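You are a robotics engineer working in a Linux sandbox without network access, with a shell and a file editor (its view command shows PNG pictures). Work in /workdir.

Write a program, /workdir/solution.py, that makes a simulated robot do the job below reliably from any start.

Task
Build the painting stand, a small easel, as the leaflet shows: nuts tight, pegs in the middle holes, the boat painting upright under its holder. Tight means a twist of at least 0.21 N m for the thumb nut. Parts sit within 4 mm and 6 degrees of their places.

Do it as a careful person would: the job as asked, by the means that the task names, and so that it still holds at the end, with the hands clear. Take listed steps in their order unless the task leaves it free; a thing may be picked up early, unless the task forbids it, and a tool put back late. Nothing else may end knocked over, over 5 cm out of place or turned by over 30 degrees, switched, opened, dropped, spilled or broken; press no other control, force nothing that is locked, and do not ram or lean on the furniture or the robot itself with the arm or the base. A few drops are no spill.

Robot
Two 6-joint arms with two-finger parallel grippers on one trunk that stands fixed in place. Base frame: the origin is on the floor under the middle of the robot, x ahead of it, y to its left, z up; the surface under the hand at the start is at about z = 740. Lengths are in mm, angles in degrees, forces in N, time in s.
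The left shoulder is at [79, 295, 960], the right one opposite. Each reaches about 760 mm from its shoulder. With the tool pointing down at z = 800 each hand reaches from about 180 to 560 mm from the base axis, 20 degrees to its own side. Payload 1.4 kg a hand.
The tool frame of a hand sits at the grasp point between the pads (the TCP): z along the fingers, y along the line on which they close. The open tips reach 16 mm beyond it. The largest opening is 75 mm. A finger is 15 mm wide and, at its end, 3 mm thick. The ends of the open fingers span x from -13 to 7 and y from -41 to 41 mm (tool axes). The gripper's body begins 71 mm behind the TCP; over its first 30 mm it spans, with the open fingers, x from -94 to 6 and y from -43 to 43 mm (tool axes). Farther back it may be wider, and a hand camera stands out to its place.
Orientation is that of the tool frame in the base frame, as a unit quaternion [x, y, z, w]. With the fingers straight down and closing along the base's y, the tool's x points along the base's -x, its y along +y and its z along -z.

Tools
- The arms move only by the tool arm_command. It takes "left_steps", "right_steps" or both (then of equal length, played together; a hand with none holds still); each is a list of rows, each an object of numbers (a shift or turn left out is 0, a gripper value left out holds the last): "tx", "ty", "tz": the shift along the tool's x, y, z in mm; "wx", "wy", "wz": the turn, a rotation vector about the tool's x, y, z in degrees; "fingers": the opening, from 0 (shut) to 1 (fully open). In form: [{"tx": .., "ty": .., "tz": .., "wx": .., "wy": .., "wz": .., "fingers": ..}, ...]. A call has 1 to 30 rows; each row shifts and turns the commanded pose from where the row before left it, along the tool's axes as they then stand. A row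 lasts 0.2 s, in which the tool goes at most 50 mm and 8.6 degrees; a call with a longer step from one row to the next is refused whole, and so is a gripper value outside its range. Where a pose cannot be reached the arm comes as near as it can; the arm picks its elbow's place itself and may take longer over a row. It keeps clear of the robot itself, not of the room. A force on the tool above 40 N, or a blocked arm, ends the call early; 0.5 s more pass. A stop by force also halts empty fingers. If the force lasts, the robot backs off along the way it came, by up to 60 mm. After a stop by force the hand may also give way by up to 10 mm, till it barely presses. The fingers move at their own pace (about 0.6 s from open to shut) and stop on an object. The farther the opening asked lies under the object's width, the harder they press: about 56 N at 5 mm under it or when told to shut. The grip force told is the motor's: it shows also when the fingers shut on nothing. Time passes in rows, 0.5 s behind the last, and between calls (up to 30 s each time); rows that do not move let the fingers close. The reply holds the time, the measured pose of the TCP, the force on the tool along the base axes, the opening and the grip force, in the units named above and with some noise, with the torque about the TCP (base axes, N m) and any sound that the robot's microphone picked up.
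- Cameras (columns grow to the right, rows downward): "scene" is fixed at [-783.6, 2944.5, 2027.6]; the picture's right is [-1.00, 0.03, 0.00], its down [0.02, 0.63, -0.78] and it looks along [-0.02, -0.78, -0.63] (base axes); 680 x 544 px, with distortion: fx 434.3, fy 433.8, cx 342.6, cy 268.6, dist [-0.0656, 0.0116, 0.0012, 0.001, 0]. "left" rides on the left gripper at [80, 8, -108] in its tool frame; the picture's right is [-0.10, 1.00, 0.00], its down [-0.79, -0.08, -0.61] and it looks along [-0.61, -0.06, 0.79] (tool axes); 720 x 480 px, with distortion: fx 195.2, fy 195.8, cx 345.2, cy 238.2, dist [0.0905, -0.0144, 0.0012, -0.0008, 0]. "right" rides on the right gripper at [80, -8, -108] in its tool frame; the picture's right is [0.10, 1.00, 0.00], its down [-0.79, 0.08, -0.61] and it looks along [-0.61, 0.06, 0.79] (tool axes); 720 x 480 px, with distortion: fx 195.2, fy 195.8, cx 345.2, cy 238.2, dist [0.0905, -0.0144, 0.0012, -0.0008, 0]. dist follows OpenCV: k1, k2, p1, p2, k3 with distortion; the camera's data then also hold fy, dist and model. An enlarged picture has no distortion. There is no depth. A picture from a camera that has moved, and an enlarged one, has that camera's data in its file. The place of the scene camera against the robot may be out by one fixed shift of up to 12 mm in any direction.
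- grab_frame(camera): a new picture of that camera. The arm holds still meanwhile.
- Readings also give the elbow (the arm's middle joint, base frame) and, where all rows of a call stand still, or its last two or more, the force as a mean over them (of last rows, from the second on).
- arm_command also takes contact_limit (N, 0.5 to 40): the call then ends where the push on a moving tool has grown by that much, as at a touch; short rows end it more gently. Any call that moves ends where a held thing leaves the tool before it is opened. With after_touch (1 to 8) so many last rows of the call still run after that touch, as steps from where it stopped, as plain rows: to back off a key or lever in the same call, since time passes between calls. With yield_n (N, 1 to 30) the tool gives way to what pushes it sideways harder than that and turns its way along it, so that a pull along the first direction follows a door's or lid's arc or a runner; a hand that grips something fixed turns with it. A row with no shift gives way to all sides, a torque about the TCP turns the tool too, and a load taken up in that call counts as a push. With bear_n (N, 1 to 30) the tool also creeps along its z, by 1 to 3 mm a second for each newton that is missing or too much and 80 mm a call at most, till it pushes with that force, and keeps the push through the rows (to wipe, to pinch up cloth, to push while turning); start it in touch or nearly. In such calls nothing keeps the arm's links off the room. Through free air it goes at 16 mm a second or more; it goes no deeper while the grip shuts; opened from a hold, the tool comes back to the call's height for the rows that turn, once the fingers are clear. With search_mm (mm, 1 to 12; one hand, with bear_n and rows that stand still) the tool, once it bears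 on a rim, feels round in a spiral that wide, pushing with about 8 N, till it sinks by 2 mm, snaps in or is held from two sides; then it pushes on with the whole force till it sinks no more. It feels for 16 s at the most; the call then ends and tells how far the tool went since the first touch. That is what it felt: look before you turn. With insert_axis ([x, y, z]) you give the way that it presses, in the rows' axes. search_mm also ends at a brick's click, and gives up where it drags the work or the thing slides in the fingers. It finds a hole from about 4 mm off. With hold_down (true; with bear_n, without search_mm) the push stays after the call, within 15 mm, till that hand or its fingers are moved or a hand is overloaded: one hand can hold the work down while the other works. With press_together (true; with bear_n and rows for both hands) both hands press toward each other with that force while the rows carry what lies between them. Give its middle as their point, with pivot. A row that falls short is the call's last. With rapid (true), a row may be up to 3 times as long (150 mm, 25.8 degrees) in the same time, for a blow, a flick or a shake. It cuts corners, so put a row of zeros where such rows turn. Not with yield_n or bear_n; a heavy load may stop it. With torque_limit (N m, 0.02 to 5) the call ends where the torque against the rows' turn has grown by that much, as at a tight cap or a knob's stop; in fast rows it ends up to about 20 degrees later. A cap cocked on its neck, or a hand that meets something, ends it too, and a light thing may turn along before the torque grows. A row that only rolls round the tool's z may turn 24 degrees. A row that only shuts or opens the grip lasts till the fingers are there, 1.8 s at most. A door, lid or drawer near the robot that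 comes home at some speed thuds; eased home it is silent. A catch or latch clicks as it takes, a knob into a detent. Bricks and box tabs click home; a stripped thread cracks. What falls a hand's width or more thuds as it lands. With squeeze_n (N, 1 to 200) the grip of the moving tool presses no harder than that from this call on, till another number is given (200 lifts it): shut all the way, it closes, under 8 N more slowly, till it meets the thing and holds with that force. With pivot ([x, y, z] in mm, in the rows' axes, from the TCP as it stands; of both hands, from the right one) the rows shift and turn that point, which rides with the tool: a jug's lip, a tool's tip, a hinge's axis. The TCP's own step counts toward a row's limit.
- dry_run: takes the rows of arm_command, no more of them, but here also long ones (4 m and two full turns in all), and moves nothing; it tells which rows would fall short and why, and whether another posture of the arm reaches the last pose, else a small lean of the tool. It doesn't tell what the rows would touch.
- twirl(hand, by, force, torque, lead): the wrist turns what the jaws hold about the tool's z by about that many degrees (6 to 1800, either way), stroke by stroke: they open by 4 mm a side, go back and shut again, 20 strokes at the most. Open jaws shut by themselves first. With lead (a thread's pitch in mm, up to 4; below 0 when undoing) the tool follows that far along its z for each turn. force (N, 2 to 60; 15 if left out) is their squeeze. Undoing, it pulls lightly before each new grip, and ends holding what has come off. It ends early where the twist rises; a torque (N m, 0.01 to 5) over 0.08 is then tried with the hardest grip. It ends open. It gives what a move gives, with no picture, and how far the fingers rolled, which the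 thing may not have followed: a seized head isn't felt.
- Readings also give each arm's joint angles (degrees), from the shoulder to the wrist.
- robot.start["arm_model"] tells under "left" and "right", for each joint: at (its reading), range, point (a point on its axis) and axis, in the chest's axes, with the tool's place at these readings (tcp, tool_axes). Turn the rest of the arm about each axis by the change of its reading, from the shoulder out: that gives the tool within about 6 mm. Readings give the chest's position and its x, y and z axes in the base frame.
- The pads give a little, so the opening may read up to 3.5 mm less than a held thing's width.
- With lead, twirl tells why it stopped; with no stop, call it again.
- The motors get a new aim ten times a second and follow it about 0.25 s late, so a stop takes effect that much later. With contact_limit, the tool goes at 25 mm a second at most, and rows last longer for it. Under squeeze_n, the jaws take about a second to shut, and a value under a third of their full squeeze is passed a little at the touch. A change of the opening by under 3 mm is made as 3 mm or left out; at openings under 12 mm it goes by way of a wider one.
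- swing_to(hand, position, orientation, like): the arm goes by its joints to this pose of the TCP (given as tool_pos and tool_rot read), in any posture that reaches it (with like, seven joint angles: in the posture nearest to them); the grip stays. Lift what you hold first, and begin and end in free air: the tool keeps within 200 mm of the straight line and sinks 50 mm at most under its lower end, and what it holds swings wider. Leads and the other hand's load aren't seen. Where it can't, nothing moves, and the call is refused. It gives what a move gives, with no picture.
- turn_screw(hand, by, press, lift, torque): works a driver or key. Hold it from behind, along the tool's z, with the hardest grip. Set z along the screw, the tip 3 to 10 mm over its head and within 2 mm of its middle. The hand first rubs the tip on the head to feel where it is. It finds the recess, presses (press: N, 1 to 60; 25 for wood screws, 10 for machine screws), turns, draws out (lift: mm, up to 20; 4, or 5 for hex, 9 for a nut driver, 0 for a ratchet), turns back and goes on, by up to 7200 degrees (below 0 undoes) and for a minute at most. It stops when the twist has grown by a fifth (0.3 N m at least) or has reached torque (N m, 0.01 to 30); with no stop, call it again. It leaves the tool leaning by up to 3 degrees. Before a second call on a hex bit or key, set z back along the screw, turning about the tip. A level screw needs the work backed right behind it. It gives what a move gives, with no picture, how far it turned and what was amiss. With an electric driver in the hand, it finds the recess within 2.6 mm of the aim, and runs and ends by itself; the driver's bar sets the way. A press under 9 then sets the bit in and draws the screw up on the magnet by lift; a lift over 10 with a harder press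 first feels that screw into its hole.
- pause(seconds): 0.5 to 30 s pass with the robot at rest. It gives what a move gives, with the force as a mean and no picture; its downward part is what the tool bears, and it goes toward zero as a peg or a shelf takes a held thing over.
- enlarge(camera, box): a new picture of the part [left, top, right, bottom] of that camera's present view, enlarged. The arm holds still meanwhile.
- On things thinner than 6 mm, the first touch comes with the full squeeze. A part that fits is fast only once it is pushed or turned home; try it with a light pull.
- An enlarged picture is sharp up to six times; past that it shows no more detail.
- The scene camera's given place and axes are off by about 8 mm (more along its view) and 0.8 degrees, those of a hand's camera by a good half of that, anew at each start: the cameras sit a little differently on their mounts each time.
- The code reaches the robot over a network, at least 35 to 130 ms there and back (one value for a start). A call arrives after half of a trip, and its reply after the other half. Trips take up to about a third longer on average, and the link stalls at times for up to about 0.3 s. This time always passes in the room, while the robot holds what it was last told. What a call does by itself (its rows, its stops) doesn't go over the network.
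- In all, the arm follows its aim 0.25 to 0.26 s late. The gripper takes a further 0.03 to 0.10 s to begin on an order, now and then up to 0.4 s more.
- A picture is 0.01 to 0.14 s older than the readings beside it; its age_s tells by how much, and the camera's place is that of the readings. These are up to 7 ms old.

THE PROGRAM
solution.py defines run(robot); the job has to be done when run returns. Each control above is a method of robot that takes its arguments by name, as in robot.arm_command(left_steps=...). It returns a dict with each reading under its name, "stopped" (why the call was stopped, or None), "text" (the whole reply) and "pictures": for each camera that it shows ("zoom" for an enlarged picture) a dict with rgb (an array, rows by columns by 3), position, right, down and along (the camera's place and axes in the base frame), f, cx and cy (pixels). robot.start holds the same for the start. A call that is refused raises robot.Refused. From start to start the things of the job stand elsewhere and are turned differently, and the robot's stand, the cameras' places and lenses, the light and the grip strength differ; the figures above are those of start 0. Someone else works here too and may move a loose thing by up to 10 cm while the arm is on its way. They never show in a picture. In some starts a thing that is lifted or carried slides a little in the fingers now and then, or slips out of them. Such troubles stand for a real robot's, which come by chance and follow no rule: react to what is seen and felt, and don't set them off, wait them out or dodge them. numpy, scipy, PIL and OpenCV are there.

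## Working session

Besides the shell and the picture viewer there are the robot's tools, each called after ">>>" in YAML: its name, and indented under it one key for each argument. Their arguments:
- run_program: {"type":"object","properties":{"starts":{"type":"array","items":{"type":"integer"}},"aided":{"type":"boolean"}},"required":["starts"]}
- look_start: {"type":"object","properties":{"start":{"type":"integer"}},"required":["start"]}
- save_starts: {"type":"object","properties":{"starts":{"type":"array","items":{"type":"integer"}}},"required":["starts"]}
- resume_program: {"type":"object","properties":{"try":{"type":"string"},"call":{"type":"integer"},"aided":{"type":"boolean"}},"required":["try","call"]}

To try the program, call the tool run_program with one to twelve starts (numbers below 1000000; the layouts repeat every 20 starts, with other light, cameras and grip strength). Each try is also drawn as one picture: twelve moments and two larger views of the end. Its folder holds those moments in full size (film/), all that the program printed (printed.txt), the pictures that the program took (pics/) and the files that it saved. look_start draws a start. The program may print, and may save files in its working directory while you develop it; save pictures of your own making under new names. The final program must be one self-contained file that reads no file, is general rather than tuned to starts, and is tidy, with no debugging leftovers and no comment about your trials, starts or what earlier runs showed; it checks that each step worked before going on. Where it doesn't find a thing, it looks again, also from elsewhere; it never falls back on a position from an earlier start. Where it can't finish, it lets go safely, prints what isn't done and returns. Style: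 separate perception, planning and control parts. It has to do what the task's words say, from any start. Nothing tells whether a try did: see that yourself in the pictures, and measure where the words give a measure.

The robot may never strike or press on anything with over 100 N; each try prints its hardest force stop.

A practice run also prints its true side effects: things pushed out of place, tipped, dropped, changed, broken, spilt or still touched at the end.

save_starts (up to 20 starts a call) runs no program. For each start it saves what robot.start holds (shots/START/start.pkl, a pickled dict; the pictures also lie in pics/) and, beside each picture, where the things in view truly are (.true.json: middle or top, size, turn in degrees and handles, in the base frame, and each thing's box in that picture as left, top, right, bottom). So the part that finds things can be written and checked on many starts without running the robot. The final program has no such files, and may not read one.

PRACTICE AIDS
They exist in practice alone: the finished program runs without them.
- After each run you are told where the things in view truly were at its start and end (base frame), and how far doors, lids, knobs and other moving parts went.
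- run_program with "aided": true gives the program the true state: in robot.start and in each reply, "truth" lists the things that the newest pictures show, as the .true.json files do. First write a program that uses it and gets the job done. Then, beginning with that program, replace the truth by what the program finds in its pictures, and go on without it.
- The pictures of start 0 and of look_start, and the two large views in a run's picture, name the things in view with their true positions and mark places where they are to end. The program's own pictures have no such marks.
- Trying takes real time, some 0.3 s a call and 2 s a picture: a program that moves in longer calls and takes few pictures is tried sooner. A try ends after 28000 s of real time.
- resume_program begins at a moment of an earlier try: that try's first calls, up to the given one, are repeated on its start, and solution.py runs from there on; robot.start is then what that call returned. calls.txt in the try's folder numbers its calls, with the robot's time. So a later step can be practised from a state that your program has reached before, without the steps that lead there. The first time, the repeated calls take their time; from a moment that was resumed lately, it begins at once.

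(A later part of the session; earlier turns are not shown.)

```bash
cd /workdir && cat src/50_scene.py src/62_grasp.py
```

```text
# =============================================================================
# Perception: the things on the table and in the hands
# =============================================================================

def row_of(xs, y):
    return np.c_[xs, np.full(len(xs), y)]


PAINTING_SIGNS = [("dark", 30, row_of((-40, -15, 15, 40), -15), True), ("dark", 5, row_of((-40, 0, 40), -34), True),
                  ("dark", 5, row_of((-40, 0, 40), -47), False), ("paper", 160, row_of((-50, -20, 10), -8), True),
                  *(("sea", 42, row_of((46 * s, 52 * s, 58 * s), -8), True) for s in (-1, 1)),
                  *(("sea", 42, row_of((72 * s, 76 * s), -8), False) for s in (-1, 1))]
LEAFLET_SIGNS = [*(("paper", z, row_of(np.arange(160, 205, 11) * s, z * 0.36 - 96), True) for s in (-1, 1) for z in (12, 60)),
                 *(("paper", 0, row_of(np.arange(20, 205, 36) * s, -106), False) for s in (-1, 1)),
                 *(("paper", 12, row_of((220 * s, 226 * s), -94), False) for s in (-1, 1))]
KIT = ["painting", "mast", "upright", "upright", "rail", "ledge", "peg rack", "holder", "nut", "nut"]


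@functools.lru_cache(maxsize=None)
def signs(kind, rest):
    special = {"painting": PAINTING_SIGNS, "leaflet": LEAFLET_SIGNS}
    return special.get(kind.name) or signature(kind.shape, kind.rests[rest])


def on_table(pose, mm, degrees):
    """The covariance of a part that is known to rest on the table, though not quite where."""
    return doubt((mm, mm, 0.3), (0.15, 0.15, degrees), inv(pose) @ shift(*pose[:2, 3], TABLE))


def in_fingers(thing, mm, degrees):
    """The covariance of a held part that may have slid and turned between the pads."""
    return doubt((mm, 0.2, mm), (0.4, degrees, 0.4), inv(thing.place.pose) @ shift(*PAD))


def wider_doubt(thing):
    """The covariance of a part that does not show where it is due. Only a small one can lie askew on the table."""
    if thing.place.carrier:
        return in_fingers(thing, 7, 5)
    if thing.aloft:
        return doubt(7, 3, shift(*thing.shape.middle))
    return on_table(thing.pose, 8, 3) + doubt(1.5, min((210 / thing.shape.size.max()) ** 2, 8), shift(*thing.shape.middle))


class Thing:
    def __init__(self, kind, pose, covariance):
        self.kind, self.shape, self.sightings = kind, kind.shape, 0
        self.place = Place(pose, covariance)

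    @property
    def pose(self):
        return self.place.carrier.tool() @ self.place.pose if self.place.carrier else self.place.pose

    @property
    def middle(self):
        return apply(self.pose, self.shape.middle)

    @property
    def corners(self):
        return apply(self.pose, self.shape.corners)

    @property
    def height(self):
        """How high it stands on the table, if it is one of the tall things."""
        return self.shape.size[2] if self.kind.name in ("base", "painting", "leaflet") else 0

    @property
    def raised(self):
        """Whether it is on a stand of its own, like the painting in the slot of its rest."""
        return self.kind.raised > 0 and self.corners[:, 2].min() > TABLE + 3

    @property
    def aloft(self):
        """Whether it is well off the table, as on the easel."""
        return self.corners[:, 2].min() > TABLE + 16

    def footing(self):
        """Which of its ways of resting it is in, and at what pose on the table."""
        spots = [(k, self.pose @ same @ inv(rest)) for k, rest in enumerate(self.kind.rests) for same in self.kind.alike]
        rest, spot = max(spots, key=lambda each: each[1][2, 2] - abs(each[1][2, 3] - TABLE) / 100)
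        return rest, shift(*spot[:2, 3], TABLE) @ turn(Z, heading(spot[:3, 0]))


class Scene:
    def __init__(self, arms):
        self.estimator = Estimator(arms)
        self.things, self.lost, self.table_rim = [], [], None

    def named(self, name):
        return [thing for thing in self.things if thing.kind.name == name]

    def bodies(self, but=()):
        return [(thing.shape, thing.pose) for thing in self.things if thing not in but]

    def obstacles(self, but=()):
        """The bodies, and the room in which a lost thing that is tall may now stand."""
        return self.bodies(but) + [(Shape([box((-170, 170), (-170, 170), (0, thing.height + 6))]), shift(*thing.middle[:2], TABLE))
                                   for thing in self.lost if thing.height]

    def add(self, thing):
        self.things.append(thing)
        self.estimator.track(thing.place)

    def remove(self, thing):
        self.things.remove(thing)
        self.estimator.forget(thing.place)

    def lose(self, thing):
        """A thing is not where it was believed to be; it has to be looked for."""
        self.put(thing, thing.pose, doubt(0, 0))
        self.remove(thing)
        self.lost.append(thing)

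    def put(self, thing, pose, covariance, carrier=None):
        self.estimator.forget(thing.place)
        thing.place = Place(pose, covariance, carrier)
        self.estimator.track(thing.place)

    def loosen(self, thing, covariance):
        """It may have shifted by so much since it was last seen."""
        self.estimator.loosen(thing.place, covariance)

    def see_fingers(self, shot):
        """Learn from a picture of its own fingers how a camera sits."""
        fit = fit_part(shot, gripper(shot.widths[shot.arm])[0], shot.tools[shot.arm], doubt(4, 0.8))
        if fit.found > 0.4:
            self.estimator.update(shot, {Place(np.eye(4), doubt(0, 0), shot.arm): fit})

    def fit(self, shot, thing, wider=0):
        shot.refresh()
        covariance = self.estimator.expected(shot, thing.place) + doubt(0.5, 0.3, shift(*thing.shape.middle)) + wider
        others = [(other.shape, other.place.pose_in(shot)) for other in self.things if other is not thing]
        return fit_part(shot, thing.shape, thing.place.pose_in(shot), covariance, shot.robot + others)

    def sight(self, shot, *things, least=0.4):
        """Correct the places of things by a picture; one that does not show where due is sought
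        a little farther off. Returns whether the picture shows them all."""
        fits = {}
        for thing in things:
            fit = self.fit(shot, thing)
            enough = least - 0.1 * min(fit.count / 400, 1)
            if fit.count >= 40 and fit.found < enough:
                wider = wider_doubt(thing)
                refit = self.fit(shot, thing, wider)
                if refit.count >= 40 and refit.found > max(enough + 0.05, fit.found + 0.15):
                    self.loosen(thing, wider)
                    fit = refit
            if fit.count >= 12 and fit.found >= enough:
                fits[thing.place] = fit
                thing.sightings += 1
        if fits:
            self.estimator.update(shot, fits)
        return len(fits) == len(things)

    def best_shots(self, shots, thing):
        """Those of the shots that show most of a thing, the largest picture of it first."""
        worth = {}
        for shot in shots:
            points = apply(thing.pose, thing.shape.skin)
            pixels = shot.project(points)
            shown = cv2.remap(shot.materials["open"], pixels[None].astype(np.float32), None, cv2.INTER_LINEAR).mean()
            if shown > 0.5:
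                worth[shot] = shown ** 2 * shot.f[0] / np.linalg.norm(points.mean(0) - shot.pose[:3, 3])
        return sorted(worth, key=worth.get, reverse=True)

    def crowds(self, thing):
        """Whether a thing would lie inside one that is known."""
        inner = apply(thing.pose, (thing.shape.skin + thing.shape.middle) / 2)
        return any((other.shape.distance(apply(inv(other.pose), inner), 5) < 1).mean() > 0.15
                   for other in self.things if other.kind.name != thing.kind.name + " rest")

    def find(self, chart, kind, rests=(0,), mm=3.0, tries=4):
        """The likeliest thing of this kind in the chart that is not yet known, or None."""
        guesses = [(score, pose @ kind.rests[rest]) for rest in rests
                   for score, pose in chart.candidates(signs(kind, rest), kind.period(kind.rests[rest]))]
        guesses.sort(key=lambda guess: -guess[0])
        things = [(score, Thing(kind, pose, on_table(pose, mm, 4))) for score, pose in guesses if score > 0.2]
        things = list(itertools.islice(((score, thing) for score, thing in things
                                        if not self.crowds(thing) and self.best_shots(chart.views, thing)), tries))
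        best, most = None, 0.45
        for score, thing in things:
            if score > 0.55 * things[0][0]:
                fits = [self.fit(shot, thing) for shot in self.best_shots(chart.views, thing)[:2]]
                found = np.mean([fit.found for fit in fits])
                if found > 0.35 and (2 * found + score) / 3 > most:
                    best, most = thing, (2 * found + score) / 3
        return best

    def adopt(self, thing, shots):
        """Take in a thing that was found. Parts and the rests on which they come count as things of their own."""
        self.add(thing)
        shots = self.best_shots(shots, thing)
        for shot in shots:
            self.sight(shot, thing, least=0.5)
        if thing.kind.name == "peg rack":
            self.remove(thing)
            for name, pose in [("peg rest", thing.pose), *(("peg", thing.pose @ pose) for pose in RACKED)]:
                self.add(Thing(KINDS[name], pose, on_table(pose, 1.5, 2)))
        if thing.raised:
            kind, spot = KINDS[thing.kind.name + " rest"], thing.footing()[1]
            for stale in self.named(kind.name):
                self.remove(stale)
            stands = [Thing(kind, spot @ pose, on_table(spot @ pose, 1.5, 2)) for pose in thing.kind.stands]
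            self.add(max(stands, key=lambda stand: sum(self.fit(shot, stand).found for shot in shots[:2])))

    def find_base(self, shots):
        """Find the base in the shot that shows it best, and learn the arms' errors from all shots of it."""
        kind = KINDS["base"]
        charts = [Chart([shot], (160, -400), (760, 400)) for shot in shots]
        for chart in sorted(charts, key=lambda chart: -chart.candidates(signs(kind, 0), count=1)[0][0]):
            base, first = self.find(chart, kind, mm=8), chart.views[0]
            if base:
                self.add(base)
                self.loosen(base, on_table(base.pose, 25, 4))
                for shot in sorted(self.best_shots(shots, base), key=lambda shot: (shot is not first, shot.arm is not first.arm)):
                    self.sight(shot, base, least=0.5)
                return base
        return None

    def find_rest(self, shots):
        """Find the leaflet, the other parts and the rim of the table."""
        leaflet = self.find(Chart(shots, (90, -560), (930, 560)), KINDS["leaflet"])
        if leaflet:
            self.adopt(leaflet, shots)
        for name in KIT:
            thing = self.find(Chart(shots), KINDS[name])
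            if thing:
                self.adopt(thing, shots)
            else:
                self.lost.append(Thing(KINDS[name], self.named("base")[0].pose, doubt(0, 0)))
        chart = Chart(shots)
        self.table_rim = ConvexHull(chart.grid[ndimage.binary_opening(chart.layer("table", 0) > 0.7, iterations=4)]).equations

    def find_lost(self, thing, shots):
        """Find a lost thing, whichever way up it lies. Returns whether the shots show it."""
        found = self.find(Chart(shots), thing.kind, range(len(thing.kind.rests)))
        if found:
            thing.place = found.place
            self.lost.remove(thing)
            self.adopt(thing, shots)
        return found is not None

    def inland(self, points):
        """How far inside the table's rim the outermost of these points lies."""
        return -(points[..., :2] @ self.table_rim[:, :2].T + self.table_rim[:, 2]).max((-1, -2))

    def lies_there(self, shot, thing):
        """Whether the colours in a shot leave no doubt that a thing lies where it is believed to."""
        if thing.kind.name == "painting":                         # its edge, from which it is taken, has no colours
            return True
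        (rest, spot), reach = thing.footing(), thing.shape.size.max() / 2 + 30
        shot.refresh()
        chart = Chart([shot], spot[:2, 3] - reach, spot[:2, 3] + reach, unseen=1.0)
        return chart.score(signs(thing.kind, rest), spot) > 0.3


# =============================================================================
# Planning: grasps, and the way of a part to its place
# =============================================================================

def pinches(axis, width, points, merit=0.0, depths=(3, 7, 10, 12.5), at=np.eye(4), step=10):
    """Rows (tool pose in the part's frame, width, merit): the jaws close along the axis and
    have one of the points this far beyond the TCP; the fingers may come from any side."""
    square = frame(np.roll(axis, 1), axis) @ turn(X, 90)
    return [(at @ shift(*point) @ square @ turn(Y, angle) @ flip @ shift(-PAD[0], 0, -depth), width,
             merit - 0.35 * abs(depth - 5) - 0.03 * k)
            for k, point in enumerate(points) for angle in np.arange(0, 360, step) for flip in ROUND[::6] for depth in depths]


def along(axis, places, through=(0, 0, 0)):
    return [np.add(through, place * axis) for place in places]


@functools.lru_cache(maxsize=None)
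def grasps(kind):
    """All ways to hold a part: (tool poses in its frame, widths, merits)."""
    rows = {
        "base": lambda: pinches(Y, 40.4, along(X, (0, -25, 25), -16 * Z), depths=(4,), at=BEAM),
        "upright": lambda: [row for z in (110, 90, 130, 150, 172) for axis, width, merit in ((X, 24, 0), (Y, 18, -4))
                            for row in pinches(axis, width, [z * Z], merit - abs(z - 105) / 25)],
        "mast": lambda: pinches(X, 30, along(Z, (235, 260, 285, 200, 155))) + pinches(Y, 12, along(Z, (260, 155)), -4),
        "rail": lambda: pinches(Y, 24, along(X, (0, 45), 9.5 * Z), depths=(7, 10, 11.5, 13)) + pinches(Z, 14, along(X, (0, 45), 7 * Z), -4),
        "ledge": lambda: (pinches(Y, 5, along(X, (0, -45, 45, -80, 80), (0, -19.5, 26)), depths=(11, 12.5))
                          + pinches(Y, 44, along(X, (0, -45, 45), 14 * Z), 3)),
        "painting": lambda: pinches(Y, 16, [(x, 0, z) for z in (166, 145, 120, 90) for x in (-50, 50)] + [(0, 0, 166)], depths=(5,)),
        "holder": lambda: pinches(X, 56, along(Y, (-8, -17, 2), 15 * Z), step=5) + pinches(Y, 52, [15 * Z], step=5),
        "peg": lambda: pinches(X, 20, along(Z, (2.5, 5)), depths=(7, 10, 12)) + pinches(X, 12.2, [22 * Z], -2),
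        "nut": lambda: [row for yaw in (0, 10, 20) for z, merit, depths in ((9.5, 0, (10, 12.5)), (11.3, -2.5, (12.5,)))
                        for row in pinches(X, 28, [z * Z], merit, depths, turn(Z, yaw), step=47 / 6)],
    }[kind.name]()
    rows = [(same @ tool, width, merit) for same in kind.alike[:6] for tool, width, merit in rows]
    return tuple(np.array(column, float) for column in zip(*rows))


def spread(width):
    """How far the jaws open to pass round a thing of this width."""
    return np.minimum(width + 15, WIDEST)


def comfort(tools, hand):
    """A merit for how far the joints stay from their limits."""
    return 1.5 * np.log(np.clip(leeway(hand.solve(tools)), 1, 22) / 5)


class Goal:
    """Poses at which a part may be let go, the shift from there to where its way in begins,
    and by how much it is turned on its way in."""

    def __init__(self, poses, entry=40 * Z, merits=0.0, twist=0):
        self.poses, self.entry, self.twist = np.reshape(poses, (-1, 4, 4)), np.asarray(entry, float), twist
        self.merits = np.broadcast_to(merits, len(self.poses))

    def merit(self, space, tools, widths):
        """For each grasp: how well it suits the best of the poses, and which that is."""
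        ends = (self.poses[:, None] @ tools).reshape(-1, 4, 4)
        shares = np.linspace(0, 1, int(np.linalg.norm(self.entry) / 45) + 2)
        widths = np.tile(widths, len(self.poses))
        room = space.allows(np.array([ends, backed(ends, 20), backed(ends, 45)]), np.minimum(widths + 9, WIDEST))
        turned = [(self.poses[:, None] @ turn(Z, angle) @ tools).reshape(-1, 4, 4) for angle in range(0, self.twist + 1, 30)]
        way = np.array(turned[1:] + [shift(*self.entry * share) @ turned[-1] for share in shares[1:]])
        alive = room > 0
        room[alive] = np.minimum(room[alive], space.allows(way[:, alive], widths[alive]))
        merit = np.where(room > 1, np.minimum(room, 8) * 0.5 + comfort(ends, space.hand), -np.inf)
        merit = merit.reshape(len(self.poses), -1) + self.merits[:, None]
        return merit.max(0), merit.argmax(0)


class Move:
    """One hand takes a thing and brings it to a pose, its goal or a stop on the way. In the thing's
    frame, pick is the tool as it comes to it, opened this far, and tool as it holds it."""

    def __init__(self, merit=-np.inf, thing=None, hand=None, pick=None, tool=None, width=0, opening=0, pose=None, last=False):
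        self.merit, self.thing, self.hand, self.pose, self.last = merit, thing, hand, pose, last
        self.pick, self.tool, self.width, self.opening = pick, tool, width, opening


def best_of(moves):
    return max(moves, key=lambda move: move.merit, default=Move())


class Router:
    """Plans how a thing that lies on the table gets to a goal. The painting may be taken
    askew while it stands in its slot: the closing jaws then turn it, rest and all."""

    def __init__(self, scene, hands, thing, more=()):
        self.thing, self.hands = thing, hands
        self.others = [*scene.bodies(but=(thing,)), *more]
        self.spaces = {hand: Space(hand, self.others, other=False) for hand in hands}
        self.tools, self.widths, self.merits = grasps(thing.kind)
        self.every = np.ones(len(self.tools), bool)
        self.first = {}
        for hand in hands:
            skews = np.array([0, -8, 8, -15, 15, -21, 21, -25, 25, -28, 28] if thing.height and thing.raised else [0])
            merit = np.array([self.takes(hand, thing.pose, self.every, skew) - skew ** 2 / 40 for skew in skews])
            self.first[hand] = merit.max(0) + self.merits, skews[merit.argmax(0)]

    def askew(self, among, skew):
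        """These grasps turned about the upright through their pads, and how far the jaws must open."""
        tools = self.tools[among]
        return about(shift(*apply(tools, PAD).T), turn(Z, skew)) @ tools, spread(self.widths[among] + 2 * abs(skew))

    def takes(self, hand, pose, among, skew=0):
        """How well each grasp among some takes the thing from this pose, or sets it down there."""
        merit = np.full(len(self.tools), -np.inf)
        among = among & ((pose @ self.tools)[:, 2, 2] < 0.2)
        if among.any():
            tools, openings = self.askew(among, skew)
            tools = pose @ tools
            space = Space(hand, self.others + [(self.thing.shape, pose)], other=False)
            room = space.allows(np.array([tools, backed(tools, 20), backed(tools, 45), raised(tools, 45)]), openings)
            alive = room > 1
            room[alive] = np.minimum(room[alive], self.spaces[hand].allows(tools[None, alive], self.widths[among][alive] - 3) - 1)
            merit[among] = np.where(room > 1, np.minimum(room, 5) - 2 + comfort(tools, hand) - tools[:, 2, 2] * 2, -np.inf)
        return merit

    def ends(self, hand, goal, among):
        merit, which = np.full(len(self.tools), -np.inf), np.zeros(len(self.tools), int)
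        if among.any():
            merit[among], which[among] = goal.merit(self.spaces[hand], self.tools[among], self.widths[among])
        return merit, which

    def ease(self):
        """The merit of the best way to take the thing at all."""
        return max(merit.max() for merit, _ in self.first.values())

    def usable(self, hand):
        return np.isfinite(self.first[hand][0])

    def move(self, hand, merit, poses, last):
        """The best move, given each grasp's merit and pose at the far end."""
        first, skews = self.first[hand]
        k = (merit + first).argmax()
        (pick,), (opening,) = self.askew([k], skews[k])
        return Move(merit[k] + first[k], self.thing, hand, pick, self.tools[k], self.widths[k], opening,
                    np.broadcast_to(poses, self.tools.shape)[k], last)

    def direct(self, goal):
        ends = {hand: self.ends(hand, goal, self.usable(hand)) for hand in self.hands}
        return best_of(self.move(hand, merit, goal.poses[which], True) for hand, (merit, which) in ends.items())

    def stop(self, pose):
        return best_of(self.move(hand, self.takes(hand, pose, self.usable(hand)), pose, False) for hand in self.hands)

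    def by_way_of(self, goal, stops):
        """The best move to one of the (pose, merit) stops from which the goal can be reached."""
        best = Move()
        if np.isfinite(self.ease()):
            last = {hand: self.ends(hand, goal, self.every)[0] + self.merits for hand in self.hands}
            for pose, worth in stops:
                onward = max((self.takes(hand, pose, np.isfinite(last[hand])) + last[hand]).max() for hand in self.hands)
                if onward + worth > best.merit:
                    move = self.stop(pose)
                    move.merit = min(move.merit, onward) + worth + 0.1 * min(max(move.merit, onward), 20) - 2
                    best = best_of((best, move))
        return best


def next_move(scene, hands, things, goal):
    """The best move toward a goal with any of these things; its merit is -inf if there is none."""
    routers = [Router(scene, hands, thing) for thing in things]
    move = best_of(router.direct(goal) for router in routers)
    if move.merit > 0:
        return move
    hop = best_of(router.by_way_of(goal, stops_for(scene, router.thing)) for router in routers)
    return hop if hop.merit > move.merit + 5 else move


def move_aside(scene, hands, thing, site):
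    """The best move that takes a thing off a building site, turning it as little as can be."""
    router = Router(scene, hands, thing)
    stops = [(pose, worth - np.dot(gap(thing.pose, pose), (0.005, 0.02 * (thing.kind.name != "nut"))))
             for pose, worth in stops_for(scene, thing, taken=[(BASE, site)])]
    moves = (router.stop(pose) for pose, _ in sorted(stops, key=lambda stop: -stop[1]))
    return next((move for move in moves if np.isfinite(move.merit)), Move())


def drags(scene, hands, thing):
    """The best way to draw a low thing toward where it is easier to take, with shut fingers
    pressed on its top: (hand, tool at the touch in the thing's frame, shift), or None."""
    middle, others = thing.middle, scene.bodies(but=(thing,))
    top = np.r_[middle[:2], thing.corners[:, 2].max()]
    best, most = None, -np.inf
    for hand in hands:
        outward = unit((middle - hand.root[:3, 3]) * (1, 1, 0))
        yaw, pitch, roll = (a.ravel() for a in np.meshgrid(heading(outward) + np.array([-30, -15, 0, 15, 30]),
                                                           np.arange(-10, 71, 5), (-90, -45, 0, 45, 90)))
        turned = tool_pose((0, 0, 0), yaw, pitch, roll)
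        tips = apply(turned, [(6.5, 0, 16), (-5, 0, 16)])
        tools = shift(*(top - 4 * outward - tips[np.arange(len(tips)), tips[..., 2].argmin(1)]).T) @ turned
        space = Space(hand, others, other=False)
        for angle in range(0, 360, 30):
            way = 50 * turn(Z, angle)[:3, 0]
            clear = elbow_room(scene, thing, shift(*np.outer(way, (0.5, 1))) @ thing.pose)
            far = np.linalg.norm(np.abs((middle + way)[:2]) - (390, 270))
            worth = np.minimum(clear[1], 60) / 2 - far
            if clear.min() > 3 and worth + 20 > most:
                room = space.allows(np.array([raised(tools, 30), tools, shift(*way) @ tools]), 0)
                merit = np.where(room > 1, np.minimum(room, 20) + worth, -np.inf)
                if merit.max() > most:
                    best, most = (hand, inv(thing.pose) @ tools[merit.argmax()], way), merit.max()
    return best


def strokes(space, nut):
    """Tool poses that turn a nut at this pose as far clockwise as the arm allows in one grip."""
    angles, best = np.arange(360, -361, -7.5), []
    for tilt in (10, 16, 22, 28, 34):
        tools = nut @ turn(Z, angles) @ shift(z=6.5) @ turn(Y, -tilt) @ DOWN @ shift(-1, 0, -15)
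        fine = (space.allows(tools[None], 40) > 1.5) & (leeway(space.hand.solve(tools)) > 5)
        runs = [list(run) for good, run in itertools.groupby(range(len(angles)), fine.__getitem__) if good]
        longest = max(runs, key=len, default=[])
        spare = max(len(longest) - 21, 0)
        longest = longest[spare // 2:][:21]
        if len(longest) > len(best) + 1:
            best = tools[longest]
    return best
```

```bash
cd /workdir && cat src/20_kit.py src/64_steps.py src/66_spots.py src/70_hand.py dev/harness.py dev/t10.py
```

```text
# =============================================================================
# The kit. A part's x is the easel's width, its -y the front and its z is up.
# =============================================================================

TABLE = 740.0
BEAM = shift(0, -9.3, 65.4) @ turn(X, -8)        # the top of the base's beam; the easel's own axes
FRONT = turn(X, 90)                              # a face that looks to the front
DOWN = turn(Y, 180)
SPAN, SOCKET_DEPTH = 100.0, 40.0


def stick(width, depth, levels):
    """A bar along z; levels are (z, how much narrower it is there on each side)."""
    return Solid(np.vstack([oblong(width - 2 * less, depth - 2 * less) + z * Z for z, less in levels]))


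def both(solid):
    return [solid, Solid(solid.corners * (-1, 1, 1), solid.tone)]


BASE = Shape(
    [*both(box((85, 115), (-110, 110), (3, 19.7))),
     box((-85, 85), (-102.9, -75.2), (6, 16.8), "dark"), box((-85, 85), (70.2, 100.5), (5.1, 16.4)),
     box((-125, 125), (-20.2, 20.2), (-51.5, 0), at=BEAM)],
    [(oblong(24, 18), BEAM @ shift(-SPAN, -0.5)), (oblong(24, 18), BEAM @ shift(SPAN, -0.5)),
     (oblong(30, 12), BEAM @ shift(0, -0.5))])
UPRIGHT = Shape([stick(24, 18, [(0, 1.5), (2.5, 0), (190, 0)]), rod(2.9, (190, 211), "steel", 12)],
                [(ring(4.1, 12), turn(Z, face) @ shift(0, -9, z) @ FRONT) for z in (50, 75, 100) for face in (0, 180)])
RAIL = Shape([box((-118, 118), (-12, 12), (0, 14))],
             [(ring(4.7, 12), shift(x, 0, 14)) for x in (-SPAN, SPAN)] + [(oblong(30.5, 13.6), shift(z=14))])
NUT = Shape([rod(14, (4, 14), "brass", 20), rod(8, (0, 4), "brass", 12)], [(ring(3, 12), shift(z=14))])
MAST = Shape([stick(30, 12, [(0, 3), (6, 0), (304, 0), (310, 3)])])
PEG = Shape([rod(10, (0, 11.6)), rod(6.1, (11.6, 58)), rod(4.1, (58, 75), sides=12)])
LEDGE = Shape([box((-125, 125), (-22, 22), (8, 20)), box((-125, 125), (-22, -17), (20, 29), "dark"),
               box((-125, 125), (-5.8, -1), (20, 23.7)),
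               *both(box((81.7, 92.8), (-21, 14.7), (0, 8))), *both(box((107.5, 119), (-21, 14.7), (0, 8)))])
PAINTING = Shape([box((-65, 65), (-8, 8), (0, 180), "canvas")])
HOLDER = Shape([box((-28, 28), (-26, 26), (7, 22.6)), box((-28, 28), (-26, -21), (0, 7), "dark"),
                box((-28, 28), (21, 26), (0, 7))], [(oblong(31, 12.6), shift(0, 11, 22.6))])
PEG_REST = Shape([box((-50, 50), (-18, 18), (0, 11.5), "dark"),
                  *(rib for x in (21.4, 36.6) for rib in both(box((x, x + 3), (-18, 18), (11.5, 17.8), "dark")))])
PAINTING_REST = Shape([box((-50, 50), (-40, 40), (0, 5.5), "dark"),
                       *(box((-50, 50), (9.5 * s, 20.5 * s), (5.5, 30), "dark") for s in (-1, 1))])
LEAFLET = Shape([Solid([(x, y, z) for x in (-210, 210) for y, z in ((-96, 0), (38, 265), (96, 0))], "paper")])

LYING = turn(X, -90)                             # the length along y, the front up
ROUND = [turn(Z, angle) for angle in range(0, 360, 30)]
RACKED = [shift(x, -32.3, 18) @ LYING for x in (-30.5, 30.5)]


class Kind:
    """A sort of part: its shape, the turns in which it can rest on the table, the poses that bring
    it onto itself, how high the first of those turns have it on a stand, and where that may be under it."""

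    def __init__(self, name, shape, turns=(np.eye(4),), alike=(np.eye(4),), raised=(), stands=()):
        self.name, self.shape, self.alike, self.raised, self.stands = name, shape, list(alike), len(raised), stands
        self.rests = []
        for turned, height in itertools.zip_longest(turns, raised, fillvalue=0):
            corners = apply(turned, shape.corners)
            self.rests.append(shift(*height * Z - corners.min(0) - np.ptp(corners, axis=0) * (0.5, 0.5, 0)) @ turned)

    def period(self, rest):
        """After what turn on the table it looks the same again."""
        turns = [about(rest, same) for same in self.alike]
        return min(round(heading(T[:3, 0])) % 360 or 360 for T in turns if T[2, 2] > 0.99)


def lying(*rolls):
    return [LYING @ turn(Z, roll) for roll in rolls]


KINDS = {kind.name: kind for kind in (
    Kind("base", BASE),
    Kind("leaflet", LEAFLET),
    Kind("painting", PAINTING, [np.eye(4)] * 2, raised=[6], stands=[np.eye(4)]),
    Kind("painting rest", PAINTING_REST, alike=ROUND[::6]),
    Kind("mast", MAST, lying(0, 90), [a @ b for a in ROUND[::6] for b in (np.eye(4), shift(z=310) @ DOWN)]),
    Kind("ledge", LEDGE, [turn(X, angle) for angle in (0, 90, -90, 170)]),
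    Kind("rail", RAIL, [turn(X, 0), turn(X, 90)], ROUND[::6]),
    Kind("upright", UPRIGHT, lying(0, 90), ROUND[::6]),
    Kind("holder", HOLDER, [turn(X, 0), DOWN, turn(X, 90), turn(X, -90), turn(Y, 90), turn(Y, -90)]),
    Kind("peg rack", PEG_REST.joined(PEG, RACKED[0]).joined(PEG, RACKED[1])),
    Kind("peg rest", PEG_REST, alike=ROUND[::6]),
    Kind("peg", PEG, [LYING, turn(X, -101), turn(X, -95.3)], ROUND, [8, 8], [shift(x, -7) for x in (-30.5, 30.5)]),
    Kind("nut", NUT, [turn(X, 0), DOWN], ROUND))}


# =============================================================================
# Planning: where each part belongs, in the easel's own axes
# =============================================================================

class Seat:
    """A part's place on the easel. It goes in against the way, pushed with up to force. The points in
    tips lead; they meet the easel when the part is still as far out as depths tells. A loose part is only
    laid on, coming from the front. A part that is screwed on gets its first twist as it comes, and stays
    out by what the thread has yet to draw."""

    def __init__(self, kind, pose, way, tips, depths, force, loose=False, leans=(0,), twist=0, thread=0.0):
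        self.kind, self.pose, self.way = KINDS[kind], BEAM @ pose, BEAM[:3, :3] @ way
        self.tips, self.depths, self.force = apply(self.pose, np.reshape(tips, (-1, 3))), depths, force
        self.loose, self.leans, self.twist, self.thread = loose, leans, twist, thread
        self.entry = self.way * (depths[0] + 12) - 12 * loose * BEAM[:3, 1]

    def goal(self, easel):
        poses = [easel @ self.pose @ turn(X, lean) @ same for lean in self.leans for same in self.kind.alike]
        merits = np.repeat(-0.1 * np.abs(self.leans), len(self.kind.alike))
        return Goal(poses, easel[:3, :3] @ self.entry, merits, self.twist)

    def out(self, mm):
        return shift(*self.way * mm)


UPRIGHT_TOP = 190 - SOCKET_DEPTH
HOLE = 75 - SOCKET_DEPTH
ENDS = [(-SPAN, 0, 0), (SPAN, 0, 0)]
SIDES = {"left": -SPAN, "right": SPAN}
SEATS = {
    **{f"{side} upright": Seat("upright", shift(x, -0.5, -SOCKET_DEPTH), Z, (0, 0, 0), [SOCKET_DEPTH], 6) for side, x in SIDES.items()},
    "rail": Seat("rail", shift(0, -0.5, UPRIGHT_TOP), Z, ENDS, [21], 5),
    **{f"{side} nut": Seat("nut", shift(x, -0.5, UPRIGHT_TOP + 14), Z, (0, 0, 0), [7], 4, twist=60, thread=5.7) for side, x in SIDES.items()},
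    "mast": Seat("mast", shift(0, -0.5, -SOCKET_DEPTH), Z, (0, 0, 0), [UPRIGHT_TOP + 14 + SOCKET_DEPTH, SOCKET_DEPTH], 6),
    **{f"{side} peg": Seat("peg", shift(x, -67.5, HOLE) @ LYING, -Y, 75 * Z, [17], 4) for side, x in SIDES.items()},
    "ledge": Seat("ledge", shift(0, -32.5, HOLE - 1.9), Z, ENDS, [12], 3, loose=True, leans=(0, 4, 8)),
    "painting": Seat("painting", shift(0, -20.5, HOLE + 18.1), Z, [(-65, 0, 0), (65, 0, 0)], [9], 3, loose=True),
    "holder": Seat("holder", shift(0, -11.5, HOLE + 191.1), Z, (0, 11, 7), [37], 4)}


# =============================================================================
# Planning: free spots on the table
# =============================================================================

STAYING = ("leaflet", "painting", "painting rest", "peg", "peg rest")     # not to be moved out of the way
CLEAR = 12.0                                      # mm that the base needs all round


def elbow_room(scene, thing, poses, reach=120.0, taken=()):
    """How far a thing at each of these poses stays from the others, from the (shape, pose)
    places that are taken, and inside the table's rim."""
    points = apply(poses, thing.shape.points)
    room = np.minimum(scene.inland(points) + 20, reach)
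    flat = np.concatenate([points, points * (1, 1, 0) + (0, 0, TABLE + 10)], 1)
    for shape, pose in [*scene.bodies(but=(thing,)), *taken]:
        room = np.minimum(room, shape.distance(apply(inv(pose), flat), reach).min(1))
    return room


def stops_for(scene, thing, rest=None, taken=(), count=8):
    """(pose, merit) for laying a thing down on its way: a few well spread spots, in all turns."""
    x, y = (a.ravel() for a in np.meshgrid(np.arange(250, 541, 36), np.arange(-460, 461, 40)))
    rest, stops = thing.kind.rests[thing.kind.raised] if rest is None else rest, []
    for yaw in range(0, thing.kind.period(rest), 30):
        poses = shift(x, y, TABLE) @ turn(Z, yaw) @ rest
        room = elbow_room(scene, thing, poses, 70, taken)
        merit = np.where(room > 22, room / 25 - np.abs(x - 400) / 150 - np.abs(np.abs(y) - 230) / 300, -np.inf)
        for _ in range(count):
            k = merit.argmax()
            if np.isfinite(merit[k]):
                stops.append((poses[k], merit[k]))
                merit[np.hypot(x - x[k], y - y[k]) < 110] = -np.inf
    return sorted(stops, key=lambda stop: -stop[1])


def beside(sites, thing):
    """How far a thing lies from the ground that the base covers at each of these sites."""
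    points = apply(inv(sites), apply(thing.pose, thing.shape.points))[..., :2]
    return np.linalg.norm(np.maximum(np.abs(points) - BASE.size[:2] / 2, 0), axis=-1).min(-1)


def ease(hands, sites, seat, tilt):
    """The leeway of the joints at a seat, for a part that was picked with the tool tilted so far at most."""
    tools = grasps(seat.kind)[0]
    tools = shift(*seat.entry) @ seat.pose @ tools[tools[:, 2, 2] < -math.cos(math.radians(tilt))]
    return np.max([leeway(hand.solve(sites[:, None] @ tools)).max(1) for hand in hands], axis=0)


def site_merit(scene, hands, sites):
    """How well the base would stand at each site: facing the robot, its top within reach, with room around it."""
    merit = sum(np.minimum(ease(hands, sites, SEATS[name], tilt) - 12, 0) for name, tilt in (("rail", 31), ("holder", 41)))
    merit -= np.abs(wrap(np.degrees(np.arctan2(sites[:, 1, 0], sites[:, 0, 0])) + 90)) / 8
    merit -= np.abs(sites[:, 0, 3] - 355) / 25 + np.abs(sites[:, 1, 3]) / 60
    for thing in scene.things:
        room = beside(sites, thing)
        if thing.kind.name in STAYING:
            merit -= np.where(room < CLEAR, 100, np.maximum(70 - room, 0) / 15)
        elif thing.kind.name != "base":
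            merit -= np.where(room < CLEAR, 3, np.maximum(40 - room, 0) / 20)
    return merit


def building_sites(scene, hands):
    """Sites for the base and their merits, the best first."""
    x, y, yaw = (a.ravel() for a in np.meshgrid(np.arange(325, 396, 14), np.arange(-180, 181, 15), np.arange(-104, -75, 7)))
    sites = shift(x, y, TABLE) @ turn(Z, yaw)
    merit = site_merit(scene, hands, sites)
    order = np.argsort(-merit)
    return sites[order], merit[order]


# =============================================================================
# Control: moving one hand
# =============================================================================

FIELD = np.array([(110.0, 0.0), (590.0, 400.0)])  # the part of a hand camera's picture that is of use


class Trouble(Exception):
    """A step cannot be finished as things stand."""


class Slipped(Trouble):
    """The load has left the fingers."""


def read_pose(position, quaternion):
    pose = shift(*position)
    pose[:3, :3] = Rotation.from_quat(quaternion).as_matrix()
    return pose


def camera_pose(picture):
    return frame(picture["right"], picture["along"], picture["position"])


def eased(count):
    share = np.arange(1, count + 1) / count
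    return share * share * (3 - 2 * share)


class Hand(Arm):
    """An arm that can be moved. q is the posture that it reads, aim the one that it was told."""

    LAG = 0.6                                     # degrees that friction leaves between the two
    STIFFNESS = np.repeat((1.4, 0.175), 3)        # N m for a degree between the two

    def __init__(self, robot, name, at_rest):
        picture = robot.grab_frame(camera=name)["pictures"][name]
        tool = read_pose(at_rest[name + "_tool_pos"], at_rest[name + "_tool_rot"])
        super().__init__(SIDE[name], inv(tool) @ camera_pose(picture))
        self.robot, self.name, self.lens = robot, name, View(picture, None)
        self.other, self.load, self.bound = None, None, ()
        self.read(at_rest)
        self.aim, self.opening, self.span, self.slipped = self.q, self.width, 0.0, False

    def read(self, reply):
        self.q = joints(self.side, read_pose(reply[self.name + "_tool_pos"], reply[self.name + "_tool_rot"]))
        self.width = reply[self.name + "_grip_width"]
        self.force = np.array(reply.get(self.name + "_mean force", reply[self.name + "_wrist_force"]))
        self.torque = np.array(reply[self.name + "_wrist_torque"])

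    @property
    def holds(self):
        return self.load is not None and not self.slipped and self.width > self.span - 3

    @property
    def lag(self):
        """The part of the aim's lead that only overcomes friction."""
        return np.clip(self.aim - self.q, -self.LAG, self.LAG)

    def lean(self, force, point):
        """The lead at which the soft joints exert just this force, through this point."""
        screws = self.slopes(self.q)[:, :6].T
        speeds = screws[:, :3] + np.cross(np.radians(screws[:, 3:]), point)
        return np.degrees(speeds @ force) / 1000 / self.STIFFNESS

    def rows(self, postures):
        poses = links(self.side, np.array([self.aim, *postures]))[-1]
        return [dict(zip(("tx", "ty", "tz", "wx", "wy", "wz"), to_step(step).tolist()))
                for step in inv(poses[:-1]) @ poses[1:]]

    def command(self, rows, **options):
        reply = self.robot.arm_command(**{self.name + "_steps": rows}, **options)
        self.read(reply)
        self.other.read(reply)
        return reply

    def play(self, postures, opening=None, **options):
        """Aim at these postures, one a row. Returns why that was stopped, or None."""
        for first in range(0, len(postures), 30):
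            part = postures[first:first + 30]
            rows = self.rows(part)
            if opening is not None:
                self.opening, rows[0]["fingers"] = opening, float(np.clip(opening / WIDEST, 0, 1))
            stopped = self.command(rows, **options)["stopped"]
            self.aim = self.q if stopped else part[-1]
            if stopped and self.load and "left the tool" in stopped:
                self.slipped = True
                raise Slipped(f"the {self.load.kind.name} has slipped out of the fingers")
            if stopped:
                return stopped
        return None

    def sweep(self, start, end):
        """The postures, one a row, of a smooth move by the joints."""
        poses = links(self.side, np.linspace(start, end, 9))[-1]
        rows = 8 * max(max(mm / 44, degrees / 7.8) for mm, degrees in map(gap, poses[:-1], poses[1:]))
        return start + np.outer(eased(math.ceil(1.5 * max(rows, np.abs(end - start).max() / 11)) + 1), end - start)

    def travel(self, path, opening=None):
        """Go through free air by these postures."""
        corners = [self.aim, *path]
        stopped = self.play(np.vstack([self.sweep(a, b) for a, b in zip(corners, corners[1:])]), opening)
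        self.aim = self.q + self.lag
        return stopped

    def line(self, tool, stride=12.0, rest=0, roughly=False):
        """Go straight to a true pose, by at most stride mm a row, and rest there for some rows;
        roughly is only as near to it as the joints allow."""
        start = self.tool()
        mm, degrees = gap(start, tool)
        count = math.ceil(1.5 * max(mm / stride, degrees / 6)) + (mm > 4)
        way = self.solve(np.array([blend(start, tool, share) for share in [*eased(max(count, 1)), *[1] * rest]]))
        if leeway(way).min() < 0 and not roughly:
            raise Trouble(f"the {self.name} hand cannot reach there")
        return self.play(np.clip(way, *LIMITS) + self.aim - self.q)

    def withdraw(self):
        """Draw the open fingers back from what lies between them."""
        self.line(backed(self.tool(), 45), roughly=True)

    def press(self, tool, lead):
        """Aim beyond a true pose near by, by this lead of the joints."""
        aim = self.solve(tool) + lead
        if leeway(aim) < 0:
            raise Trouble(f"the {self.name} hand cannot reach there")
        self.play([*self.sweep(self.aim, aim), aim])

    def miss(self, tool, points, way=np.zeros(3)):
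        """How far these points of the tool are off from where a true pose has them, across a way."""
        off = apply(self.tool(), points) - apply(tool, points)
        return np.linalg.norm(off - np.outer(off @ way, way), axis=1).max()

    def glide(self, tool, points, way, stages, within=0.6, tries=6):
        """Come up to a true pose against a way, stopping at these distances from it, so that friction
        stays on one side of the joints; then nudge the hand till these points of it are in line."""
        for out in stages:
            self.line(shift(*way * out) @ tool)
        for _ in range(tries):
            if self.miss(tool, points, way) < within:
                break
            self.line(blend(self.tool(), shift(*way * stages[-1]) @ tool, 0.7))

    def wiggle(self, way, radius):
        """Keep pushing, and go twice round a circle across a way, with a little twist about it."""
        tool, phase = self.tool(), np.linspace(0, 4 * np.pi, 21)[1:]
        size = radius * np.minimum(1, 2 * np.sin(phase / 4))
        circle = shift(size * np.cos(phase), size * np.sin(phase)) @ turn(Z, 0.4 * size * np.sin(1.5 * phase))
        self.play(self.solve(about(frame(np.roll(way, 1), way, apply(tool, PAD)), circle) @ tool) + self.aim - self.q)

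    def relax(self):
        """Stop pushing on whatever is touched."""
        lead = self.aim - self.q
        self.play(self.sweep(self.aim, self.aim - lead + np.clip(lead, -0.3, 0.3)))

    def grip(self, opening, **options):
        return self.play([self.aim] * 2, opening, **options)

    def picture(self, box):
        """An enlarged picture, placed by what is known of the arm's errors."""
        picture = self.robot.enlarge(camera=self.name, box=[float(edge) for edge in box])["pictures"]["zoom"]
        self.q = joints(self.side, camera_pose(picture) @ inv(self.seat))
        return Shot(picture, self, (self, self.other))

    def picture_of(self, points, border=15.0):
        """An enlarged picture of what lies this near to these points."""
        self.lens.pose = self.tool() @ self.mount()
        pixels = self.lens.project(np.vstack([points + border * way for way in (X, Y, Z, -X, -Y, -Z)]))
        pixels = np.clip(pixels, *FIELD)
        size = np.maximum(np.ptp(pixels, axis=0), (150, 110))
        middle = np.clip((pixels.min(0) + pixels.max(0)) / 2, FIELD[0] + size / 2, FIELD[1] - size / 2)
        return self.picture(np.r_[middle - size / 2, middle + size / 2])


# ---------------------------------------------------------------- dev harness
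import pickle, glob, time, os, io
np.set_printoptions(precision=1, suppress=True, linewidth=170)
_G = globals()
class Proxy:
    def __init__(s, robot):
        s._r, s.n, s.start, s.Refused, s.t, s.truth, s.last = robot, 0, robot.start, robot.Refused, robot.start.get('time_s'), None, None
    def __getattr__(s, name):
        def call(**k):
            s.n += 1
            r = getattr(s._r, name)(**k); s.last = r
            s.t = r.get('time_s', s.t)
            if r.get('truth'): s.truth = r['truth']
            if r.get('stopped'): print(f'  [{s.n}] stopped:', str(r['stopped'])[:160])
            return r
        return call
def _ids():
    d = {id(v): ('g', k) for k, v in _G.items() if (isinstance(v, type) and v.__module__ == Proxy.__module__) or isinstance(v, Shape)}
    d.update({id(v): ('k', k) for k, v in KINDS.items()}); d.update({id(v): ('s', k) for k, v in SEATS.items()})
    return d
def dump(obj, f):
    ids = _ids()
    class P(pickle.Pickler):
        def persistent_id(s, o): return ('r', 0) if type(o) is Proxy else ids.get(id(o))
    with open(f, 'wb') as h: P(h).dump(obj)
def undump(f, robot=None):
    class U(pickle.Unpickler):
        def persistent_load(s, p): return robot if p[0] == 'r' else {'g': _G, 'k': KINDS, 's': SEATS}[p[0]][p[1]]
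    with open(f, 'rb') as h: return U(h).load()
def cp(w, name):
    r = w.robot.pause(seconds=0.5)
    dump((w, w.robot.n, name), f"cp_{r['time_s']:.1f}_{r['left_tool_pos'][0]:.1f}.pkl"); print(f'CP {name} call={w.robot.n} t={r["time_s"]:.0f}')
def resume(robot):
    R = Proxy(robot)
    if not R.start.get('time_s'): return R, None, None
    def key(f):
        t, x = map(float, os.path.basename(f)[3:-4].split('_'))
        return (round(abs(t - R.start['time_s']) / 1.5) + round(abs(x - R.start['left_tool_pos'][0]) / 3), -os.path.getmtime(f))
    f = min(glob.glob("/workdir/runs/*/cp_*.pkl"), key=key); print('resume', f[14:], key(f)[0])
    w, R.n, name = undump(f, R)
    for h in w.hands: h.read(R.start); h.slipped = False; h.bound = ()
    return R, w, name
def overlay(shot, items, f):
    im = np.ascontiguousarray(shot.rgb[..., ::-1]).copy()
    for (shape, pose, others), c in zip(items, ((0, 255, 0), (255, 0, 255), (255, 255, 0))):
        o = Outline(shot, shape, pose, others)
        for p, t in zip(o.pixels, o.along):
            cv2.line(im, tuple(((p - t * 1.2) * 16).astype(int)), tuple(((p + t * 1.2) * 16).astype(int)), c, 1, cv2.LINE_AA, 4)
    cv2.imwrite(f, im)
VERB = [1]; _k = [0]
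_fit = Scene.fit; _sight = Scene.sight; _upd = Estimator.update; LOG = []
def _f(s, shot, thing, *a):
    f = _fit(s, shot, thing, *a); _fs.append((thing, thing.place.pose_in(shot), f)); return f
_fs = []; _sur = [0]
def _u(e, shot, fits):
    _sur[0] = _upd(e, shot, fits); return _sur[0]
def _s(s, shot, *things, **k):
    _fs.clear(); _sur[0] = -1; shot.refresh(); cam = shot.pose; ok = _sight(s, shot, *things, **k)
    if VERB[0]:
        _k[0] += 1; o = f"  s{_k[0]} {shot.arm.name[0]}"; items = []
        for thing, before, f in _fs:
            d = to_step(inv(before @ shift(*thing.shape.middle)) @ f.pose @ shift(*thing.shape.middle))
            o += f" {thing.kind.name}{'*' if thing.place.carrier else ''} {f.found:.2f}/{f.count} {d}"
            items.append((thing.shape, shot.pose @ inv(cam) @ f.pose, shot.robot + [(o.shape, o.place.pose_in(shot)) for o in s.things if o is not thing]))
        print(o, f'x{_sur[0]:.0f}', '' if ok else 'NO'); overlay(shot, items, f's{_k[0]}.jpg')
    return ok
Scene.fit, Scene.sight, Estimator.update = _f, _s, _u
_agree = Chart.score
def _sc(s, *a):
    v = _agree(s, *a)
    if VERB[0] and v < 0.75: print(f'  colours {v:.2f}')
    return v
Chart.score = _sc
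def quiet(fn):
    def f(*a, **k):
        v = VERB[0]; VERB[0] = 0
        try: return fn(*a, **k)
        finally: VERB[0] = v
    return f
Worker.survey = quiet(Worker.survey)
_take = Worker.take
def _t(w, move):
    thing = move.thing; T = thing.pose @ move.pick
    print(f'[{w.robot.n}] take {thing.kind.name} {move.hand.name} m={move.merit:.1f} last={move.last} at {T[:3,3].round()} z={(T[:3,2]*10).round()} w={move.width} skew={gap(move.pick,move.tool)[1]:.0f}')
    _take(w, move)
    if VERB[0]: print('  width', move.hand.width)
Worker.take = _t
def _tell(cls, name):
    fn = getattr(cls, name)
    def f(w, *a, **k):
        print(f'[{w.robot.n}] {name}', *[x.kind.name + str(x.middle.round()) for x in a if isinstance(x, Thing)]); return fn(w, *a, **k)
    setattr(cls, name, f)
for _n in ('search', 'drag', 'put_away'): _tell(Worker, _n)
_play = Hand.play
def _p(h, *a, **k):
    r = _play(h, *a, **k)
    with open('lead.txt', 'a') as f: print(h.side, *h.q.round(2), *(h.aim - h.q).round(2), *h.force, *h.torque, int('left_mean force' in h.robot.last), file=f)
    return r
Hand.play = _p
import traceback
def job(robot, skip=(), loud=(), until=None, verb=1):
    R, w, name = resume(robot)
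    w = w or Builder(R)
    steps = [("survey", w.survey), ("base", w.set_up), ("gather", w.gather), *((n, functools.partial(w.fit, s)) for n, s in SEATS.items())]
    if name: steps = steps[[n for n, _ in steps].index(name) + 1:]
    for n, step in steps:
        if n in skip: continue
        VERB[0] = 2 if n in loud else verb
        if not persist(w, step, w.recover, 7): print('NOT DONE', n); break
        if n == 'survey': print([(t.kind.name, *t.middle[:2].round().astype(int).tolist()) for t in w.scene.things], 'lost', [t.kind.name for t in w.scene.lost]) if verb else 0
        cp(w, n)
        if n == until: return
    else: print('BUILT')
    persist(w, w.stand_back, lambda: None, 3)
def run(robot):
    import sys, contextlib
    buf = open('log.txt', 'w')
    try:
        with contextlib.redirect_stdout(buf): job(robot, loud=list(SEATS))
    finally:
        buf.close()
        print(''.join(l[:110].rstrip()+'\n' for l in open('log.txt') if l.startswith(('Trouble', 'NOT', 'BUILT', 'result'))))
```

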